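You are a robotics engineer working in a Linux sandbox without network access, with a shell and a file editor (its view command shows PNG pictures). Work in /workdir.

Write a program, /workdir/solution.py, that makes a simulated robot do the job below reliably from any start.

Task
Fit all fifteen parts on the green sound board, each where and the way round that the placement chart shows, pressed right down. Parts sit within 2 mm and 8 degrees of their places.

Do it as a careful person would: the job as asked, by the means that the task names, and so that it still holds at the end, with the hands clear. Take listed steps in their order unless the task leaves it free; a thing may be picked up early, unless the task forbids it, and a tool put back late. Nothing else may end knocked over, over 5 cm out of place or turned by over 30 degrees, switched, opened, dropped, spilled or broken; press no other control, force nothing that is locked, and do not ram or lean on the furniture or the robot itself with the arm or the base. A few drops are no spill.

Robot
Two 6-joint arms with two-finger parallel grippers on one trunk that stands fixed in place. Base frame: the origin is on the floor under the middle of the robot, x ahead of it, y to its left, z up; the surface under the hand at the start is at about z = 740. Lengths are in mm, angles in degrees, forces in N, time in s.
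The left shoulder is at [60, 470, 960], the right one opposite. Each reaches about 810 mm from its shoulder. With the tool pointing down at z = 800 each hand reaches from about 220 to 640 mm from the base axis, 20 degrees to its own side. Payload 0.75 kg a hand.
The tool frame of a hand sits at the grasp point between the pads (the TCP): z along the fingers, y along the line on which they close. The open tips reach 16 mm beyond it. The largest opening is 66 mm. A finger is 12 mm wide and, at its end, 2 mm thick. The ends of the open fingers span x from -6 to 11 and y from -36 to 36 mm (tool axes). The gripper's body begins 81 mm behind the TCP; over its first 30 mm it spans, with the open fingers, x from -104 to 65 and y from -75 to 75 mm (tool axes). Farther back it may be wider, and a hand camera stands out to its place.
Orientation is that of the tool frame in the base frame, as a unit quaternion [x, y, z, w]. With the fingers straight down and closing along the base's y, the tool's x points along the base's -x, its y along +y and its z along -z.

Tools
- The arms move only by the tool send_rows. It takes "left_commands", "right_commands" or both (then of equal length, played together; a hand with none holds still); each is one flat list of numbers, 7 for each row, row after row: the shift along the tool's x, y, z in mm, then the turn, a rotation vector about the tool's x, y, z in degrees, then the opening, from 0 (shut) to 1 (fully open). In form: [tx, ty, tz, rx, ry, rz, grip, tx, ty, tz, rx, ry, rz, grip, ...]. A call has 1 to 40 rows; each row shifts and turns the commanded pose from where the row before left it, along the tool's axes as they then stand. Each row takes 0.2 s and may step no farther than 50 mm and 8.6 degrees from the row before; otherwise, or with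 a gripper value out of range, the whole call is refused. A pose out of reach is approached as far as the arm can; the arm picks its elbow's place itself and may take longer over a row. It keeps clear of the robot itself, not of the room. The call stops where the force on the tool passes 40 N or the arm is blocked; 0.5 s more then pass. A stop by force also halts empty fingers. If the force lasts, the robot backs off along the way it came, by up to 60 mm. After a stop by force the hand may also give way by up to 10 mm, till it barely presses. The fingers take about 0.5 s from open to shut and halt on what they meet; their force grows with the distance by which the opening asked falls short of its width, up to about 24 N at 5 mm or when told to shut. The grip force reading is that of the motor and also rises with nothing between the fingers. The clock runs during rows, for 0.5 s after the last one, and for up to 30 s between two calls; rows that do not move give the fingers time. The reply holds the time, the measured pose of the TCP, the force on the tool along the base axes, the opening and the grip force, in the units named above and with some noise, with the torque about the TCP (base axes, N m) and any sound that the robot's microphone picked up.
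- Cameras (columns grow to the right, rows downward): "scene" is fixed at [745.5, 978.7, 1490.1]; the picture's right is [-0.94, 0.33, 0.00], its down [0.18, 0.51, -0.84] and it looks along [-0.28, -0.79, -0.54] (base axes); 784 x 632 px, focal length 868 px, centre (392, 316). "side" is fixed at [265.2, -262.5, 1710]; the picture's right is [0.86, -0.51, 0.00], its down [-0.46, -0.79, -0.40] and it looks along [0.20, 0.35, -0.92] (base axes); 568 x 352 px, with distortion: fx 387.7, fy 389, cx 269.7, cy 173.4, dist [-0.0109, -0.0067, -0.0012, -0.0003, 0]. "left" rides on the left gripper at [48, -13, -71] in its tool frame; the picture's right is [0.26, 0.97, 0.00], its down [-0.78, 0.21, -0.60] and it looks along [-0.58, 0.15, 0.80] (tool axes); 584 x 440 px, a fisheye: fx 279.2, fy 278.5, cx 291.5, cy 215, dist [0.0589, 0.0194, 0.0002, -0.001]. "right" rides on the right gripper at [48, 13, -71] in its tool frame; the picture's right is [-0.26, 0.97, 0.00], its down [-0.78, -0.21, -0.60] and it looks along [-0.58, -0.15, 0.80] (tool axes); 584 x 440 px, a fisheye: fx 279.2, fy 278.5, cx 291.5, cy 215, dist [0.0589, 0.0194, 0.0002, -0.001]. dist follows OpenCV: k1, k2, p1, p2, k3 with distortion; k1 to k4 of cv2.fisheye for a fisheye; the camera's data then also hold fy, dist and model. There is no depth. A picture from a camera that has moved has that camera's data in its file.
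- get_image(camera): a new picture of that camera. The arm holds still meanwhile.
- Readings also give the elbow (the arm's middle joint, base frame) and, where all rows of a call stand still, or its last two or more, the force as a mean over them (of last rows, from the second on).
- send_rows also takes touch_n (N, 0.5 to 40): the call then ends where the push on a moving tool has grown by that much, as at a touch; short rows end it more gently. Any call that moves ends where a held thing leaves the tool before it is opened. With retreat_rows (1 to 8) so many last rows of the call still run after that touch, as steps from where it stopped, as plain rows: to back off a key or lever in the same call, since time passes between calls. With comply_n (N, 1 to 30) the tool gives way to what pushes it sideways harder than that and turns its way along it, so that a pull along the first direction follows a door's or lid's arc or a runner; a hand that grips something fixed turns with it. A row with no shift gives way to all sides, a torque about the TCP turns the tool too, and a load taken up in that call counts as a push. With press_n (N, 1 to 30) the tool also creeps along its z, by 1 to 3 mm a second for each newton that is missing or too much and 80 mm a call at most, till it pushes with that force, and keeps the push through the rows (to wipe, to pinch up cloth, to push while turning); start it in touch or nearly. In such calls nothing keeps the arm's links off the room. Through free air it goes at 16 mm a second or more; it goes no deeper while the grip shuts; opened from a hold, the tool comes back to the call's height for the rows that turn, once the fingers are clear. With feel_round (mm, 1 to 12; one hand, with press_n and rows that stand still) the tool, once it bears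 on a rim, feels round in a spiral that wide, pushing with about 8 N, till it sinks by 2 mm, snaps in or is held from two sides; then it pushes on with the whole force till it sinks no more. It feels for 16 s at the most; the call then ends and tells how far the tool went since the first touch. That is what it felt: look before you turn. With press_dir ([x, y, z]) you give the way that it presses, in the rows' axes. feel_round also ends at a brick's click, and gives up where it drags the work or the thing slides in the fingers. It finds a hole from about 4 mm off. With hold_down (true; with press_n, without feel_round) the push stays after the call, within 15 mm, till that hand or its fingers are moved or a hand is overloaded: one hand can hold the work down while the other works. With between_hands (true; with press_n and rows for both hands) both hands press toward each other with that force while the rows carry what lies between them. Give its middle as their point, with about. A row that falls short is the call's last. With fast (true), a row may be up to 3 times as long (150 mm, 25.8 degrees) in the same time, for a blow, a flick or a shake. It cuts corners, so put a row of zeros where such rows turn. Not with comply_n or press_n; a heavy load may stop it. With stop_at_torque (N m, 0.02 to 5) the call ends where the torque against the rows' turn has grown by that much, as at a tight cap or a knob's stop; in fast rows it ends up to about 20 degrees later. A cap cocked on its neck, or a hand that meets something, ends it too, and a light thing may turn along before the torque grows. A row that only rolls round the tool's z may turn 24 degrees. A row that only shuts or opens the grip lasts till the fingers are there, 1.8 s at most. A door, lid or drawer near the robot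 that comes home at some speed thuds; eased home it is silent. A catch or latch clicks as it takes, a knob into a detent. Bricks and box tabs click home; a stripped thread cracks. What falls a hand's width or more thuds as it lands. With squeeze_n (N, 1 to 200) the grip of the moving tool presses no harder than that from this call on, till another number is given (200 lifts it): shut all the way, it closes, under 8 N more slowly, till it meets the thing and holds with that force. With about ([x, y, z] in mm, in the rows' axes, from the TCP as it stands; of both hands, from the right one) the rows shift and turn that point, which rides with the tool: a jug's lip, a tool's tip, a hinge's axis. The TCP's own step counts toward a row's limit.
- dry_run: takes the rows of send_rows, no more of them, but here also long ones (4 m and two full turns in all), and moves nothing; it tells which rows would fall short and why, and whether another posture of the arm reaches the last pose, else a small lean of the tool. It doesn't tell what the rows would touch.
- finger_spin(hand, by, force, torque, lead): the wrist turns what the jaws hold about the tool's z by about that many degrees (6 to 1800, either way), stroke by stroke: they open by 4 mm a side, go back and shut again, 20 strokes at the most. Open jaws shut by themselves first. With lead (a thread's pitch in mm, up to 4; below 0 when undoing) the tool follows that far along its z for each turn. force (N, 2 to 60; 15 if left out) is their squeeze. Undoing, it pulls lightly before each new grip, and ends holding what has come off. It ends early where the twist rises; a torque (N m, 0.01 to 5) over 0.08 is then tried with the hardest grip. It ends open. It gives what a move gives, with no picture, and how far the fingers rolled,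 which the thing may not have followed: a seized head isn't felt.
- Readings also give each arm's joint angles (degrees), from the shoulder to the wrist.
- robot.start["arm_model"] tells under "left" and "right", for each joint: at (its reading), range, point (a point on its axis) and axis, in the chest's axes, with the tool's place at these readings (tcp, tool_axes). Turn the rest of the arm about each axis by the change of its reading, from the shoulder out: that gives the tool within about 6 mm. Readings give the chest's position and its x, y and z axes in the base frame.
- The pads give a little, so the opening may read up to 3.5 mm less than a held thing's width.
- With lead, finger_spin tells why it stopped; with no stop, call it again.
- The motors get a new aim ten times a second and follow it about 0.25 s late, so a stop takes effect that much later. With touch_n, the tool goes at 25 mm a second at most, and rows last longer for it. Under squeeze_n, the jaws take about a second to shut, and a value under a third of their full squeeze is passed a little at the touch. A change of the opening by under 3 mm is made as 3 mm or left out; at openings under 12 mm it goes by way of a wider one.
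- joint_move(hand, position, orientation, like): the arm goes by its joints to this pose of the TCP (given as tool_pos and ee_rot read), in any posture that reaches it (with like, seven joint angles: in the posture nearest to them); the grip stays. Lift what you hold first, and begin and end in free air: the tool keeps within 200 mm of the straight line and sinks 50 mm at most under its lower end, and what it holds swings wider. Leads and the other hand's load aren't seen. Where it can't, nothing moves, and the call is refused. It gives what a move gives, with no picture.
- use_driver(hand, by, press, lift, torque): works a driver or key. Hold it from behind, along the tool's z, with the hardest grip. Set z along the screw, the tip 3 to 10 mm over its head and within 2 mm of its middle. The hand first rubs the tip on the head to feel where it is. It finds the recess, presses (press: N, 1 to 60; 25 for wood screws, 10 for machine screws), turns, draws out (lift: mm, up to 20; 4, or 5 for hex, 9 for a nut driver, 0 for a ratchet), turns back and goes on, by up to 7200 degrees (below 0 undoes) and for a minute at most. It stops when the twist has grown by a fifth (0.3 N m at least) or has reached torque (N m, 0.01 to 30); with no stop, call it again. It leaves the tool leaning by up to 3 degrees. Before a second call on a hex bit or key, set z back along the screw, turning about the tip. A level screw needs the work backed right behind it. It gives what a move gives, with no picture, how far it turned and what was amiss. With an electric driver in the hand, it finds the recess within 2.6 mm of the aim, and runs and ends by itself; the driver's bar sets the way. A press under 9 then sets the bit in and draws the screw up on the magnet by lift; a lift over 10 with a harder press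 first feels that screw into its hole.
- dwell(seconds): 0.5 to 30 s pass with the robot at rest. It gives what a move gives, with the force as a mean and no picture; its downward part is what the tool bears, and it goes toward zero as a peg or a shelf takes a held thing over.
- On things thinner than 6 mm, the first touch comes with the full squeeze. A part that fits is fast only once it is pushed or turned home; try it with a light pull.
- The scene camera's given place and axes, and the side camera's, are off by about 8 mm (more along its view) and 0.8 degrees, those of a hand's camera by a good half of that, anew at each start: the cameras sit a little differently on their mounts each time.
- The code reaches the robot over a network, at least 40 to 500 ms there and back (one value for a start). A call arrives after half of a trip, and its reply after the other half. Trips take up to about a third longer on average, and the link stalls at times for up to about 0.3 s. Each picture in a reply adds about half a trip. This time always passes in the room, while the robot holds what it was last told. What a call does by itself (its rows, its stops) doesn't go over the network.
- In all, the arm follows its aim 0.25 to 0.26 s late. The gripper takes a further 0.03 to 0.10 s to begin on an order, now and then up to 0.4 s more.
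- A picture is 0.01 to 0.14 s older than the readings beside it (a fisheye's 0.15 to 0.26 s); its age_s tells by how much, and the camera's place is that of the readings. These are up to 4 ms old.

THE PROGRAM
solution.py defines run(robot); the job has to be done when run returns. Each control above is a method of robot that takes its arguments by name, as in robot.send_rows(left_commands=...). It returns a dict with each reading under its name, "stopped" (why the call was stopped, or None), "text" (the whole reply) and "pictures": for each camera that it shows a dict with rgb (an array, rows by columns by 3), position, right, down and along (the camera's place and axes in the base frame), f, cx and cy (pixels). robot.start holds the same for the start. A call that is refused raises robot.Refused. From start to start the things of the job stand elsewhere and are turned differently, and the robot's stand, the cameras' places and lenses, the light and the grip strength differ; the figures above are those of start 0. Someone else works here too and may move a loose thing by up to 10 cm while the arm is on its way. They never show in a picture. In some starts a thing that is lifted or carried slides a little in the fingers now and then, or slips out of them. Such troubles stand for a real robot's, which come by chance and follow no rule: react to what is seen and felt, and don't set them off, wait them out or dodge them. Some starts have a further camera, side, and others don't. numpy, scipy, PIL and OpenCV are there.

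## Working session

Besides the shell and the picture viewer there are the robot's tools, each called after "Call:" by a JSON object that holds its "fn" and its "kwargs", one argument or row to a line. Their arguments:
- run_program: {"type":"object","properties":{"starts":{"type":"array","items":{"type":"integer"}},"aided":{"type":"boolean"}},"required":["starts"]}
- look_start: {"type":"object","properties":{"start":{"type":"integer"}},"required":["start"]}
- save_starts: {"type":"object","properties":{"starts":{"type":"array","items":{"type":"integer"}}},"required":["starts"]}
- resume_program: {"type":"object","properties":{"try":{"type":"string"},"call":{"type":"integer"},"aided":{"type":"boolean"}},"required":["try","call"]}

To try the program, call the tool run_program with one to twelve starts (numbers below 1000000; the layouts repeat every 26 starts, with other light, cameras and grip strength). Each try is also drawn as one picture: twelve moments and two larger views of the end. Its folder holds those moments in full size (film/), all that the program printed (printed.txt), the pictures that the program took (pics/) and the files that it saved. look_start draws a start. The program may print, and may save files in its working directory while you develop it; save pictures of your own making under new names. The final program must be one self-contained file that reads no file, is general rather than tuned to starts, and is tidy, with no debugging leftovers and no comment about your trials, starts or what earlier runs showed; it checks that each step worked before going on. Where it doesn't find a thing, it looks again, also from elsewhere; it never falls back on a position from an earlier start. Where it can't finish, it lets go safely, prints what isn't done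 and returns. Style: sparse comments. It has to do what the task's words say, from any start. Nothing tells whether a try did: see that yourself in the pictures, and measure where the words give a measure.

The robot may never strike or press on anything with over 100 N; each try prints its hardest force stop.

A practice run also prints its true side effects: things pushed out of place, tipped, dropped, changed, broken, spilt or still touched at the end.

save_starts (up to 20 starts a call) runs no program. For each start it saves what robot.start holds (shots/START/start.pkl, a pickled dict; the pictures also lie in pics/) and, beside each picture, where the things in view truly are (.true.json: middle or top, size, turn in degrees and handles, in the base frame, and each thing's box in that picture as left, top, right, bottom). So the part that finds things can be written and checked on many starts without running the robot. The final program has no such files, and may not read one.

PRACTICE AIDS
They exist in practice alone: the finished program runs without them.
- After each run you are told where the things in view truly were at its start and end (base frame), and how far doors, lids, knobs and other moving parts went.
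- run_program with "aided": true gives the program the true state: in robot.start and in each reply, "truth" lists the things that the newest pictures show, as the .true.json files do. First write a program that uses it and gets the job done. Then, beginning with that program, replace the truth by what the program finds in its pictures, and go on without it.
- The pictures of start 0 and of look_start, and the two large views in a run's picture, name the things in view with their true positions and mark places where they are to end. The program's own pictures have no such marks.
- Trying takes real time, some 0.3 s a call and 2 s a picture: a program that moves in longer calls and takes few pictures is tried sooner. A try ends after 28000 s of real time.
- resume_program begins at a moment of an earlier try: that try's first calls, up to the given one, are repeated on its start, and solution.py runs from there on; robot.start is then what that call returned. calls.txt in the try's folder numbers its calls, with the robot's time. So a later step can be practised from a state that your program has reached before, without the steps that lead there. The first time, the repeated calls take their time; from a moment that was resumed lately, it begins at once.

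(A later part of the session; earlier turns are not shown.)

```bash
cd /workdir && ls && wc -l src/*.py
```

```text
boot.pkl
build.py
cal.pkl
calx.pkl
dev.py
ed.py
fake.py
holds.pkl
mkx.py
mont.py
old
pics
runs
shots
show_truth.py
solution.py
src
start0
stored.py
t_aside.py
t_at.py
t_boot.py
t_buz.py
t_cal.py
t_cal2.py
t_col.py
t_conf.py
t_dbg.py
t_dims.py
t_end.py
t_fake.py
t_far.py
t_flip.py
t_held.py
t_hold.py
t_hold2.py
t_id.py
t_j3.py
t_mv.py
t_ov.py
t_pad.py
t_plan.py
t_push.py
t_push2.py
t_roll.py
t_roll0.py
t_show.py
t_side.py
t_slots.py
t_surv.py
t_voice.py
tex.npy
x1.py
x10.py
x11.py
x12.py
x2.py
x3.py
x4.py
x5.py
x6.py
x7.py
x8.py
x9.py
xlog.py
  228 src/a_geom.py
  146 src/b_board.py
   56 src/c_calib.py
   16 src/d_colours.py
  117 src/e_shapes.py
  182 src/f_sight.py
  277 src/g_bench.py
  171 src/h_arm.py
  225 src/i_plan.py
  215 src/j_look.py
  340 src/k_job.py
 1973 total
```

```bash
cd /workdir && cat src/k_job.py
```

```text
# ---------------------------------------------------------------- the job

# Tall parts and the far row first, so that the hands reach over low ones.
ORDER = ["C1", "T1", "U1", "C2", "U2", "L1", "K1", "C3", "BZ1", "C4", "J2", "J1", "J3", "C5", "VR1"]
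AIMS = 1.3 * np.array([0 * X, X, -X, 0 * X, Y, -Y, 0 * X, X + Y, -X - Y, 0 * X, X - Y, Y - X])
FINE_TWISTS, WIDE_TWISTS = (1.2, -1.2, 2.4, -2.4), (2, 4, -2, -4, -6, -8, -10, 6, 8, 10)


class Job(Bench):
    def __init__(self, robot):
        super().__init__(robot)
        self.order, self.moves, self.fresh = list(ORDER), collections.Counter(), None
        self.failed, self.pulls, self.urgency = collections.defaultdict(list), [], {}

    def seat_of(self, name):
        kind, x, y = SLOTS[name]
        return Thing(kind, PARTS[kind], self.board @ frame([x, y, 0]))

    def plan(self, name, part, besides=()):
        seat, others = self.seat_of(name), [other for other in self.loose if other is not part]
        stuck = sum(norm(place - part.centre) < 15 for place in self.pulls) > 2
        if stuck or Space(relief(others)).over(seat.hull, 1).min() < -PIN - 1:
            return None
        return Route(self.arms, self.space(part, besides), part, seat.T, self.failed[name]).first_step()

    def regret(self, part):
        """How much harder the part is to fit once all the others are there."""
        name = next(name for name in ORDER[::-1] if SLOTS[name][0] == part.kind)
        now, later = (self.plan(name, part, [self.seat_of(other) for other in others if other != name])
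                      for others in ([], SLOTS))
        return 7 if not now else min(later.cost - now.cost, 6) if later else 6

    def rank(self):
        """Put first the parts that the others would shut in, and what shuts parts in now."""
        regrets = {part: self.regret(part) for part in self.loose}
        shut_in = [part.centre for part, regret in regrets.items() if regret == 7]
        self.urgency = {part: 9 if any(norm(place - part.centre) < 70 for place in shut_in) else max(int(regret / .8), 0)
                        for part, regret in regrets.items()}
        self.order.sort(key=lambda name: -max([0] + [u for part, u in self.urgency.items() if part.kind == SLOTS[name][0]]))

    def choose(self):
        for name in self.order:
            if name not in self.seated and self.moves[name] < 14:
                steps = [(self.plan(name, part), part) for part in self.loose if part.kind == SLOTS[name][0]]
                steps = [(step, part) for step, part in steps if step]
                if steps:
                    return name, *min(steps, key=lambda s: s[0].cost - 2 * self.urgency.get(s[1], 0))
        return None

    def shot(self, arm, viewer):
        """A picture by the viewer's camera, and the things round it, in the frame of the arm's tool."""
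        view, back = viewer.look(), inverse(arm.pose)
        view = view.at(back @ view.T)
        view.slack, view.drift = (.02, view.drift) if viewer is arm else (.3, 1.5 * back[:3, :3])
        return view, [Thing("hand", gripper(arm.width + 1), np.eye(4))] + [t.at(back @ t.T) for t in self.things()]

    def confirm(self, part, step):
        """Look at the part from over its grasp; whether it lies as thought."""
        arm, fresh, self.fresh = step.arm, self.fresh, None
        view = self.look_from(arm, arm.cal.joints(shifted(part.T @ step.grasp, HOVER * Z)))
        view.slack = .1
        found, quality = relocated(part, view, self.things(part))
        near = norm(found.centre - part.centre) < (2.5 if part.kind in ROUND else 5)
        if near and quality > 1.2 or part is fresh:
            part.T = found.T if near else part.T
            return True
        self.loose.remove(part)
        self.unknown.append(Thing("unknown", LUMP, frame(part.centre)))
        self.fresh = self.inspect(found.centre if quality > 1.2 else part.centre, [part.kind])
        self.unknown.pop()
        if not self.fresh:
            raise Setback(f"the {part.kind} is no longer where it was")
        return False

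    def pick(self, part, step):
        """Take the part and lift it; gives the pose of the tool at the grip."""
        arm, goal = step.arm, part.T @ step.grasp
        arm.opening = step.opening
        arm.straight(shifted(goal, 12 * Z))
        if arm.lower(TIP, apply(goal, TIP)) > 2.5:
            raise Setback(f"the fingers did not get down round the {part.kind}")
        arm.grip(0)
        origin = arm.pose
        held, width = squeezed(part.at(inverse(origin) @ part.T), arm.width)
        if not -5 < arm.width - width < 6 or arm.width < 3:
            arm.grip(step.opening)
            raise Setback(f"the fingers missed the {part.kind}")
        arm.held = held
        if part.T[2, 2] > .9 and part.T[2, 3] > TABLE + 10 and not self.unplug(arm, part, origin):
            arm.straight(origin)
            self.let_go(arm, step.opening)
            raise Setback(f"the {part.kind} is stuck")
        self.loose.remove(part)
        arm.straight(shifted(origin, HOVER * Z))
        return origin

    def unplug(self, arm, part, origin):
        """Pull gently at a part that stands in a pad or in the board; whether it came out."""
        self.pulls.append(part.centre)
        arm.straight(shifted(origin, 18 * Z))
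        view, lift = arm.look(), arm.pose @ inverse(origin)
        under = min(self.fixtures, key=lambda thing: norm(thing.centre - part.centre))
        patch = Patch(view, under.centre + grid(-140, 140, -140, 140, 2), [])
        stays, follows = rate([patch], [under, under.at(lift @ under.T)])
        return (arm.pose - origin)[2, 3] > 9 and (under.kind != "pad" or follows < stays + .04 * abs(stays))

    def let_go(self, arm, opening):
        arm.held = None
        arm.grip(opening)
        arm.straight(shifted(arm.pose, HOVER * Z))

    def show(self, arm):
        """Measure how the part sits in the fingers with the other hand's camera."""
        other, s = self.other(arm), SIDE[arm.hand]
        q = arm.cal.joints(frame([350, -40 * s, 900], leaning(90 * s, 70, True)))
        rolls = np.array([-100, 0, 100]) + np.clip(arm.q[5], -60, 60)
        rolls = rolls[np.argsort(abs(rolls - arm.q[5]))[:2]]
        self.travel(arm, np.r_[q[:5], rolls[1]])
        shots = [self.shot(arm, arm)]
        if arm.width < 3:
            raise Setback(f"the {arm.held.kind} slipped out")
        other.opening = WIDEST
        self.travel(other, other.cal.joints(frame([337, 31 * s, 914], leaning(-80 * s, 60, True))), False)
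        shots.append(self.shot(arm, other))
        arm.follow([np.r_[q[:5], rolls[0]]], rest=4)
        shots.append(self.shot(arm, other))
        self.travel(other, other.REST, False)
        arm.held = fit_held(squeezed(arm.held, arm.width)[0], shots)

    def set_down(self, arm, goal, opening):
        """Rest the held part at this pose."""
        held, tool = arm.held, goal @ inverse(arm.held.T)
        tool[2, 3] += max(-self.space().room(tool[None], opening, 1)[0] - .8, 0)
        self.travel(arm, arm.cal.joints(shifted(tool, HOVER * Z)))
        arm.straight(shifted(tool, 12 * Z))
        if arm.lower(held.centre, apply(tool, held.centre)) > 7:
            raise Setback(f"something is in the way of the {held.kind}")
        self.loose.append(held.at(shifted(goal, (apply(arm.pose, held.centre) - held.at(goal).centre) * [1, 1, 0])))
        self.let_go(arm, opening)

    def lay_aside(self, arm, name, origin):
        """Rest the held part on the mat, if possible so that it can be taken better."""
        self.rise(arm)
        held = arm.held
        part = held.at(frame(R=lying(held.kind, round(heading(held.T[1, :3])) + 90)))
        route = Route(self.arms, self.space(), part, self.seat_of(name).T)
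        step = route.spots and route.from_hand(arm, (origin @ held.T)[:3, :3])
        if not step or np.isinf(step.cost):
            raise Setback(f"there is no place to rest the {held.kind}")
        self.set_down(arm, step.goal, step.release)

    def approach(self, arm, seat):
        """Bring the pins close over their holes; the way round that is used and the opening to let go."""
        seats = np.array([seat.T] + [seat.T @ frame(R=rz(180))] * (seat.kind in EITHER_WAY))
        tools, widths = seats @ inverse(arm.held.T), np.full(len(seats), np.ptp(arm.held.hull[:, 1]))
        costs, openings = self.space().costs([arm], frame(2 * Z) @ tools, widths, True, 1.2)
        k = costs[0].argmin()
        if np.isinf(costs[0, k]):
            raise Setback(f"the {seat.kind} cannot be fitted as it is held")
        self.travel(arm, arm.cal.joints(shifted(tools[k], HOVER * Z)))
        arm.straight(shifted(tools[k], (PIN + 9) * Z), rest=4)
        return seat.at(seats[k]), openings[k]

    def insert(self, arm, name):
        """Push the held part into its holes till it snaps in."""
        depth = 0
        for number, aim in enumerate(AIMS):
            if number % 3 == 0 or depth > 2.5:
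                self.show(arm)
            seat, opening = self.approach(arm, self.seat_of(name))
            view = arm.look()
            truly = self.board @ self.atlas.correct(view.at(inverse(self.board) @ view.T)).T
            place = apply(view.T @ inverse(truly), seat.T[:3, 3]) - .7 * arm.pose[:3, 2] * [1, 1, 0]
            depth = self.try_holes(arm, place + aim)
            if arm.snapped or depth > 4.5:
                self.let_go(arm, opening)
                if arm.snapped or self.press_home(seat):
                    self.seated[name] = seat
                return
            arm.straight(shifted(arm.pose, 36 * Z))
        raise Setback(f"the pins of {name} did not find their holes")

    def try_holes(self, arm, place):
        """Set the pins on the place and push, twisting to and fro where they stick; how deep they got."""
        pins, arm.snapped = apply(arm.held.T, -PIN * Z), False
        if arm.lower(pins, place + Z) > 3:
            return 0
        push = Push(arm, pins, place)
        push.sink(1.5)
        entered = min(push.depth + .5, .3)
        push.sink(8.5)
        for number, twist in enumerate(WIDE_TWISTS if arm.held.kind in ROUND else FINE_TWISTS):
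            if push.depth > 3 or number == 4 and push.depth < entered:
                break
            push.force = 8.5
            if push.bear(twist):
                push.sink(10.5)
        middle = push.twist if push.depth > 3 else 0
        for twist in (0, *FINE_TWISTS):
            if entered < push.depth < PIN + 2:
                push.bear(middle + twist)
                push.sink(14)
        push.ease()
        return push.depth

    def press_home(self, seat):
        """Press with the shut fingers on a part that stands in its holes but has not snapped; whether it did now."""
        part = self.inspect(seat.centre, [seat.kind])
        if not part:
            raise Setback(f"the {seat.kind} did not stay in its holes")
        if not same_pose(part, seat) or part.T[2, 2] < .98 or norm(part.T[:3, 3] - seat.T[:3, 3]) > 5.5:
            return False
        top = apply(seat.T, Z * seat.shape.high[2])
        poses = np.array([frame(top + 2 * Z - R @ TIP, R) for R in STANCES])
        costs = self.space(part).costs(self.arms, poses, np.zeros(len(poses)), True)[0] + 2 * poses[:, 2, 2]
        a, k = np.unravel_index(costs.argmin(), costs.shape)
        if np.isinf(costs[a, k]):
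            return False
        arm = self.arms[a]
        arm.opening, arm.snapped = 0, False
        self.travel(arm, arm.cal.joints(shifted(poses[k], HOVER * Z)))
        arm.straight(shifted(poses[k], 14 * Z))
        arm.lower(TIP, top + 4 * Z)
        push = Push(arm, TIP, top)
        push.sink(17, 3)
        push.ease()
        if arm.snapped:
            self.loose.remove(part)
        arm.straight(shifted(arm.pose, HOVER * Z))
        return arm.snapped

    def stands(self, name, views):
        """Whether the views show the part down on its place."""
        seat = self.seated[name]
        views, holes = nearest(views, seat.centre, 12)[:3], apply(inverse(self.board) @ seat.T, pin_places(seat.kind))
        bare = [match_marks(view.at(inverse(self.board) @ view.T), holes, [hole_pattern(.15)] * 2, .15, .8, .7)[0]
                for view in views]
        patches = [facing(view, seat, self.things(seat), 8) for view in views]
        part = climb(lambda x: seat.moved([0, 0, abs(x[0]), 0, 0, 0]), patches, [3], 3)
        rise = align(patches, lambda x: part.moved([0, 0, x[0], 0, 0, 0]), [2], [.4])[0]
        return sum(map(len, bare)) < 3 and part.T[2, 3] + rise - BOARD_TOP < 2.7

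    def check_board(self):
        """Look the board over and strike off the parts that are gone or stand proud; whether all was well."""
        views, middle = [], self.board[:3, 3]
        for _ in range(4):
            view = self.look_at(middle, 170, lambda sights: novelty(sights, views, middle) if views
                                else -5 * abs(sights[:, 2] + .7))
            views.append(view.at(self.board @ self.atlas.correct(view.at(inverse(self.board) @ view.T)).T))
            views[-1].slack = .2
        amiss = [name for name in self.seated if not self.stands(name, views)]
        for name in amiss:
            seat = self.seated.pop(name)
            part = self.inspect(seat.centre, [seat.kind])
            if part and same_pose(part, seat) and norm(gap(part.T, seat.T)[:3] * [1, 1, 3]) < 4:
                self.seated[name] = seat
                self.loose.remove(part)
        return all(name in self.seated for name in amiss)

    def carry_out(self, name, step, part):
        arm = step.arm
        self.moves[name] += 1
        if not self.confirm(part, step):
            return
        self.failed[name].append(part.T @ step.grasp)
        origin = self.pick(part, step)
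        try:
            if step.last:
                self.insert(arm, name)
            else:
                self.set_down(arm, step.goal, step.release)
            self.failed[name].clear()
        except Setback as setback:
            if not arm.held or arm.width < 3:
                raise
            print(f"{setback}: laying it aside")
            self.lay_aside(arm, name, origin)

    def rise(self, arm):
        lack = 35 - self.space().over(body_points(arm, arm.q), 3).min()
        if lack > 0:
            arm.straight(shifted(arm.pose, min(lack, HOVER) * Z))

    def recover(self):
        """Empty the hands and take them off the things."""
        for arm in self.arms:
            try:
                if arm.held and arm.width >= 3:
                    height = self.space().over(body_points(arm, arm.q), 1).min()
                    arm.straight(shifted(arm.pose, -max(height - 2, 0) * Z))
                    arm.grip(arm.width + 8)
                arm.held = None
                self.rise(arm)
            except Setback as setback:
                print(setback)
                arm.held = None

    def work(self):
        self.find_board()
        while self.missing() and self.surveys < 2:
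            self.survey()
        self.rank()
        stale, idle, checks = False, 0, 0
        for _ in range(150):
            try:
                if stale:
                    self.survey()
                choice, stale = self.choose(), False
                if choice:
                    self.carry_out(*choice)
                    idle = 0
                elif len(self.seated) < len(SLOTS) and idle < 2:
                    stale, idle = True, idle + 1
                elif checks == 3 or self.check_board():
                    return
                else:
                    idle, checks = 0, checks + 1
            except Setback as setback:
                print(setback)
                self.recover()
                stale = True


def run(robot):
    job = Job(robot)
    try:
        job.work()
    except (Setback, robot.Refused) as trouble:
        print(trouble)
    job.recover()
    for arm in job.arms:
        try:
            arm.opening = WIDEST
            job.travel(arm, arm.REST, False)
        except Setback as setback:
            print(setback)
    left = [f"{name} ({kind})" for name, (kind, _, _) in SLOTS.items() if name not in job.seated]
    print("Not fitted: " + ", ".join(left) if left else "All fifteen parts are fitted.")
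```

```bash
cd /workdir && cat src/h_arm.py src/a_geom.py
```

```text
# ---------------------------------------------------------------- an arm

class Setback(Exception):
    """A step did not work; the arm is where the step left it."""


class Arm:
    """Moves by joint angles, allowing for the joints' sag, play and give."""

    PLAY = np.array([.125, .85, .32, .1, .19, .13])
    SAG = np.array([0, -.45, .1, 0, 0, 0])
    STIFFNESS = np.array([43, 265, 227, 30, 37, 10.0])
    REST = np.array([0, -10, 100, 0, 85, 0.0])

    def __init__(self, robot, hand):
        self.robot, self.hand, self.cal = robot, hand, Calibration(hand)
        self.opening, self.snapped, self.held = WIDEST, False, None
        self.read(robot.start)
        self.aim, self.slack = self.q.copy(), np.zeros(6)
        camera = fk(hand, self.q) @ nominal_mount(hand)
        self.camera_bias = np.array(robot.start["pictures"][hand]["position"]) - camera[:3, 3]

    def read(self, reply):
        h = self.hand
        T = frame(reply[h + "_tool_pos"], Rotation.from_quat(reply[h + "_ee_rot"]).as_matrix())
        self.q = self.cal.polish(np.array(reply[h + "_joint angles"])[[0, 1, 3, 4, 5, 6]], T)
        self.width = reply[h + "_width"]
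        self.snapped |= "snap" in reply.get("text", "")

    @property
    def pose(self):
        return self.cal.tool(self.q)

    @property
    def parked(self):
        return abs(self.q - self.REST).max() < 8

    def rows_to(self, aim, pace):
        count = int(abs(aim - self.aim).max() / 12) + 1
        while True:
            poses = [fk(self.hand, q) for q in np.linspace(self.aim, aim, count + 1)]
            steps = [inverse(a) @ b for a, b in zip(poses, poses[1:])]
            rows = [np.r_[s[:3, 3], turn_of(s[:3, :3]), self.opening / WIDEST] for s in steps]
            excess = max(max(norm(r[:3]) / pace, norm(r[3:6]) / 8.5) for r in rows)
            if excess <= 1:
                return rows
            count = int(count * excess) + 1

    def send(self, aims, pace=48, rest=0):
        rows = []
        for aim in aims:
            rows += self.rows_to(aim, pace)
            self.aim = aim
        rows += [np.r_[np.zeros(6), self.opening / WIDEST]] * rest
        for i in range(0, len(rows), 40):
            reply = self.robot.send_rows(**{self.hand + "_commands": np.ravel(rows[i:i + 40]).round(5).tolist()})
            self.read(reply)
            if reply["stopped"]:
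                self.aim, self.slack = self.q.copy(), np.zeros(6)
                raise Setback(f"the {self.hand} arm stopped: {reply['stopped']}")

    def grip(self, opening):
        self.opening = min(opening, WIDEST)
        self.send([], rest=3)

    def follow(self, path, pace=48, rest=3):
        """Go through these joint angles, each joint led by as much as it trails now."""
        if np.isnan(path).any() or leeway(path[-1]) < min(leeway(self.q), 0) - 2:
            raise Setback(f"out of the {self.hand} arm's reach")
        aims, last, lead = [], self.q, self.aim - self.q - self.slack
        for q in path:
            self.slack = np.where(abs(q - last) > .1, np.sign(q - last) * self.PLAY, self.slack)
            aims.append(q + lead + self.slack)
            last = q
        self.send(aims, pace, rest)
        self.aim, off = self.q + self.SAG + self.slack, gap(self.pose, self.cal.tool(last))
        if norm(off[:3]) > 30 or norm(off[3:]) > 6:
            raise Setback(f"the {self.hand} arm did not get where it was sent")

    def straight(self, T, pace=12, rest=3):
        start = self.pose
        way = gap(T, start)
        shares = np.linspace(0, 1, int(norm(way[:3]) / 12) + 2)[1:]
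        self.follow([self.cal.joints(nudged(start, way * share)) for share in shares], pace, rest)

    def glide(self, shift):
        """A small shift, ordered as a pure translation that also takes up the joints' play."""
        per_mm = np.linalg.solve(jacobian(self.hand, self.aim), np.eye(6)[:, :3])
        effect = self.cal.base[:3, :3] @ jacobian(self.hand, self.q + self.cal.zeros)[:3]
        order = np.zeros(3)
        for _ in range(150):
            wound = self.slack + per_mm @ order
            miss = shift - effect @ (wound - np.clip(wound, -.9 * self.PLAY, .9 * self.PLAY)
                                     - self.slack + np.clip(self.slack, -.9 * self.PLAY, .9 * self.PLAY))
            if norm(miss) < .12:
                break
            order += .5 * miss
        aim = ik(self.hand, shifted(fk(self.hand, self.aim), order))
        if np.isnan(aim).any():
            raise Setback(f"out of the {self.hand} arm's reach")
        self.slack = np.clip(self.slack + aim - self.aim, -self.PLAY, self.PLAY)
        self.send([aim], rest=2)

    def lower(self, point, target):
        """Bring a point of the tool down on the target in ever smaller steps; the height left when it stalls."""
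        lost, waits = 0, 0
        out = (target - shoulder(self.hand)) * [1, 1, 0]
        out /= norm(out)
        for _ in range(20):
            miss = target - apply(self.pose, point)
            if miss[2] > -.45 or lost > 6.5:
                break
            drop, side = max(-.42 * miss[2], .9), .65 * miss * [1, 1, 0] + .08 * out
            if miss[2] > -3.2 and norm(miss[:2]) > .6 and waits < 5:
                drop, waits = 0, waits + 1
            # The shoulder has much play, so a step inward must also sink for it not to reverse.
            drop = min(max(drop, -1.7 * side @ out), -miss[2])
            self.glide(side + out * max(-side @ out - drop / 1.7, 0) - drop * Z)
            lost = max(lost + drop - (target - apply(self.pose, point))[2] + miss[2], 0)
        return (apply(self.pose, point) - target)[2]

    def look(self):
        view = View(self.robot.get_image(camera=self.hand)["pictures"][self.hand])
        read = shifted(view.T, -self.camera_bias) @ inverse(nominal_mount(self.hand))
        self.q = self.cal.polish(self.q, read)
        view.T, view.free = self.pose @ self.cal.mount, clear_pixels(view, self.cal.mount, self.width)
        return view


class Push:
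    """Bears down with a point of an arm's tool, kept over a target, till a snap is heard."""

    def __init__(self, arm, point, target):
        self.arm, self.point, self.target, self.axes = arm, point, target, arm.pose[:3, :3]
        self.lead, self.aside, self.force, self.twist = arm.aim - arm.q, np.zeros(3), 1.5, 0

    @property
    def depth(self):
        return (self.target - apply(self.arm.pose, self.point))[2]

    def bear(self, twist):
        """Push, turned by the twist about the upright; whether the point sank."""
        arm, depth = self.arm, self.depth
        self.aside += .5 * (self.target - apply(arm.pose, self.point)) * [1, 1, 0]
        self.aside /= max(norm(self.aside) / 3, 1)
        place = self.target + self.aside - (depth + 1) * Z
        turns = [rz(t) @ self.axes for t in np.linspace(self.twist, twist, int(abs(twist - self.twist) / 1.6) + 2)]
        path = arm.cal.joints(np.array([frame(place - R @ self.point, R) for R in turns]))
        if arm.snapped or np.isnan(path).any():
            return False
        give = np.degrees(np.degrees(jacobian(arm.hand, path[-1])[2]) / 1000 * (1 - self.force) / arm.STIFFNESS)
        aims, way = path + self.lead + give, path[-1] - path[0]
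        play = np.where(abs(way) > .1, np.sign(way) * arm.PLAY - arm.slack, 0)
        turning = list(aims[1:] + play) if twist != self.twist else []
        if not turning or leeway(aims).min() > -1:
            arm.send(np.minimum(turning + [aims[-1]], HIGH + 1), rest=2)
            self.twist = twist
        return self.depth > depth + .5

    def sink(self, most, deepest=PIN + 2):
        """Push ever harder up to this force, but gently while the point sinks, since the soft arm would shoot aside."""
        while self.depth < deepest and not self.arm.snapped:
            if not self.bear(self.twist):
                if self.force >= most:
                    return
                self.force = min(self.force + (2 if self.force < 5 else 1), most)

    def ease(self):
        self.arm.send([self.arm.q + self.lead], rest=1)
"""Fit the fifteen parts on the green sound board."""
import collections
import copy
import functools
import itertools

import cv2
import numpy as np
from scipy.optimize import least_squares
from scipy.spatial import cKDTree
from scipy.spatial.transform import Rotation

TABLE = 740.0
BOARD_TOP = 754.0
PIN = 7.0
WIDEST = 66.0
X, Y, Z = np.eye(3)
SIDE = {"left": -1, "right": 1}
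norm = np.linalg.norm


def rx(a):
    c, s = np.cos(np.radians(a)), np.sin(np.radians(a))
    return np.array([[1, 0, 0], [0, c, -s], [0, s, c]])


def ry(a):
    c, s = np.cos(np.radians(a)), np.sin(np.radians(a))
    return np.array([[c, 0, s], [0, 1, 0], [-s, 0, c]])


def rz(a):
    c, s = np.cos(np.radians(a)), np.sin(np.radians(a))
    return np.array([[c, -s, 0], [s, c, 0], [0, 0, 1]])


def turn(vector):
    return cv2.Rodrigues(np.radians(np.asarray(vector, float)))[0]


def turn_of(R):
    return np.degrees(Rotation.from_matrix(R).as_rotvec())


def frame(p=(0, 0, 0), R=np.eye(3)):
    T = np.eye(4)
    T[:3, :3], T[:3, 3] = R, p
    return T


def inverse(T):
    return frame(-T[:3, :3].T @ T[:3, 3], T[:3, :3].T)


def apply(T, points):
    return np.asarray(points, float) @ T[:3, :3].T + T[:3, 3]


def shifted(T, d):
    return frame(T[:3, 3] + d, T[:3, :3])


def nudged(T, x):
    """T shifted by x[:3] and turned about its own origin by x[3:], in the outer frame's axes."""
    return frame(T[:3, 3] + x[:3], turn(x[3:]) @ T[:3, :3])


def gap(A, B):
    return np.r_[A[:3, 3] - B[:3, 3], turn_of(A[:3, :3] @ B[:3, :3].T)]


def heading(v):
    return np.degrees(np.arctan2(v[1], v[0]))


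def wrap(a):
    return (a + 180) % 360 - 180


def leaning(azimuth, lean, camera_up=False):
    """Tool axes that point down and lean toward the azimuth, the camera beneath or on top."""
    return rz(azimuth) @ ry(180 - lean) @ rz(180 * camera_up)


# ---------------------------------------------------------------- kinematics

UPPER_ARM = np.array([59.55, 0, 300])
FOREARM, HAND = 300.0, 199.7
LOW = np.array([-170, -100, 26, -150, 6, -173.0])
HIGH = np.array([170, 69, 150, 150, 120, 173.0])


def shoulder(hand):
    return np.array([60, -470 * SIDE[hand], 960.0])


def chain(hand, q):
    """Tool frame, and a point and the axis of each joint."""
    s = SIDE[hand]
    R1 = rz(s * q[0])
    R2 = R1 @ ry(q[1])
    R3 = R1 @ ry(q[1] + q[2])
    R4 = R3 @ rz(s * q[3])
    R5 = R4 @ ry(q[4])
    base = shoulder(hand)
    elbow = base + R2 @ UPPER_ARM
    wrist = elbow + R3[:, 2] * FOREARM
    T = frame(wrist + R5[:, 2] * HAND, R5 @ rz(s * q[5]))
    points = np.array([base, base, elbow, wrist, wrist, wrist])
    axes = np.array([s * Z, R1[:, 1], R1[:, 1], s * R3[:, 2], R4[:, 1], s * R5[:, 2]])
    return T, points, axes


def fk(hand, q):
    return chain(hand, q)[0]


def ik(hand, T):
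    """Joint angles for one frame or a stack of them, elbow up and wrist bent down; NaN when too far."""
    s = SIDE[hand]
    w = T[..., :3, 3] - T[..., :3, 2] * HAND - shoulder(hand)
    upper, offset = norm(UPPER_ARM), np.arctan2(UPPER_ARM[0], UPPER_ARM[2])
    c = ((w * w).sum(-1) - upper ** 2 - FOREARM ** 2) / (2 * upper * FOREARM)
    bend = np.arccos(np.clip(c, -1, 1))
    q1, q3 = np.arctan2(w[..., 1], w[..., 0]), bend + offset
    q2 = np.arctan2(np.hypot(w[..., 0], w[..., 1]), w[..., 2]) - offset
    q2 = q2 - np.arctan2(FOREARM * np.sin(bend), upper + FOREARM * np.cos(bend))
    forearm = Rotation.from_euler("ZY", np.stack([q1, q2 + q3], -1)).as_matrix()
    M = forearm.swapaxes(-1, -2) @ T[..., :3, :3]
    q = [s * q1, q2, q3, s * np.arctan2(M[..., 1, 2], M[..., 0, 2]), np.arccos(np.clip(M[..., 2, 2], -1, 1)),
         s * np.arctan2(M[..., 2, 1], -M[..., 2, 0])]
    return np.where((abs(c) < 1)[..., None], np.degrees(np.stack(q, -1)), np.nan)


def leeway(q):
    """Degrees left to the nearest joint limit; negative when out of reach."""
    return np.nan_to_num(np.minimum(q - LOW, HIGH - q).min(-1), nan=-99)


def jacobian(hand, q):
    """Tool shift and turn per degree of each joint."""
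    T, points, axes = chain(hand, q)
    return np.vstack([np.radians(np.cross(axes, T[:3, 3] - points)).T, axes.T])


# ---------------------------------------------------------------- cameras

def blur(image, sigma):
    return cv2.GaussianBlur(image, (0, 0), sigma, borderType=cv2.BORDER_REPLICATE)


def disc(radius):
    return cv2.getStructuringElement(cv2.MORPH_ELLIPSE, (2 * radius + 1,) * 2)


class View:
    """A picture with the lens and the frame (right, down, along) of its camera."""

    def __init__(self, d):
        u, _, v = np.linalg.svd(np.array([d["right"], d["down"], d["along"]], float).T)
        self.T = frame(d["position"], u @ v)
        self.f = np.array([d["f"], d.get("fy", d["f"])], float)
        self.c = np.array([d["cx"], d["cy"]], float)
        self.k = np.array(d.get("dist", [0] * 5), float)
        self.fisheye = d.get("model") == "fisheye"
        self.rgb, self.slack, self.drift = np.asarray(d["rgb"]), .6, np.zeros((3, 3))
        self.free = np.pad(np.ones(np.subtract(self.rgb.shape[:2], 8), np.uint8), 4)

    def gains(self):
        """What gives the mat its usual colour."""
        c = self.rgb[::4, ::4].reshape(-1, 3).astype(np.float32)
        r, g, b = c.T
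        mat = c[(g > 35) & (g > 1.6 * r) & (b > .72 * g) & (b < 1.05 * g)]
        return (MAT / np.median(mat, 0) if len(mat) > 200 else np.ones(3)).astype(np.float32)

    def ridges(self):
        """How much thin bright things, such as pins, stand out."""
        light = np.log(blur((self.rgb * self.gains).mean(2), .7) + 15)
        return cv2.dilate(cv2.morphologyEx(light, cv2.MORPH_TOPHAT, disc(4)), disc(1))

    def at(self, T):
        other = copy.copy(self)
        other.T = T
        return other

    def project(self, points):
        c = (np.asarray(points, float) - self.T[:3, 3]) @ self.T[:3, :3]
        k = self.k
        if self.fisheye:
            r = np.hypot(c[..., 0], c[..., 1]) + 1e-9
            t = np.arctan2(r, c[..., 2])
            t2 = np.minimum(t * t, 2.5)
            g = t * (1 + t2 * (k[0] + t2 * (k[1] + t2 * (k[2] + t2 * k[3])))) / r
        else:
            z = np.maximum(c[..., 2], 1e-3)
            r2 = np.minimum((c[..., 0] ** 2 + c[..., 1] ** 2) / z ** 2, 1.5)
            g = (1 + r2 * (k[0] + r2 * k[1])) / z
        return c[..., :2] * g[..., None] * self.f + self.c

    def rays(self, pixels):
        xy = (np.asarray(pixels, float) - self.c) / self.f
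        r = norm(xy, axis=-1, keepdims=True) + 1e-9
        t, k = r, self.k
        for _ in range(8):
            t2 = t * t
            t = r / (1 + t2 * (k[0] + t2 * (k[1] + self.fisheye * t2 * (k[2] + t2 * k[3]))))
        t = t if self.fisheye else np.arctan(t)
        return np.concatenate([xy / r * np.sin(t), np.cos(t)], -1) @ self.T[:3, :3].T

    def on_level(self, pixels, z):
        d = self.rays(pixels)
        return self.T[:3, 3] + d * ((z - self.T[2, 3]) / d[..., 2:])

    def sees(self, point, radius):
        """The share of a level square round the point that is in clear view."""
        return self.sample(grid(-radius, radius, -radius, radius, radius / 3) + point, self.free).mean()

    def sample(self, points, image=None):
        uv = self.project(points).astype(np.float32)
        return cv2.remap(self.rgb if image is None else image, uv[..., 0], uv[..., 1], cv2.INTER_LINEAR)


def grid(x0, x1, y0, y1, step, z=0.0):
    """Points of a level plane, indexed [x, y]."""
    xs, ys = np.meshgrid(np.arange(x0, x1 + step / 2, step), np.arange(y0, y1 + step / 2, step), indexing="ij")
    return np.stack([xs, ys, np.full_like(xs, z, dtype=float)], -1)
```

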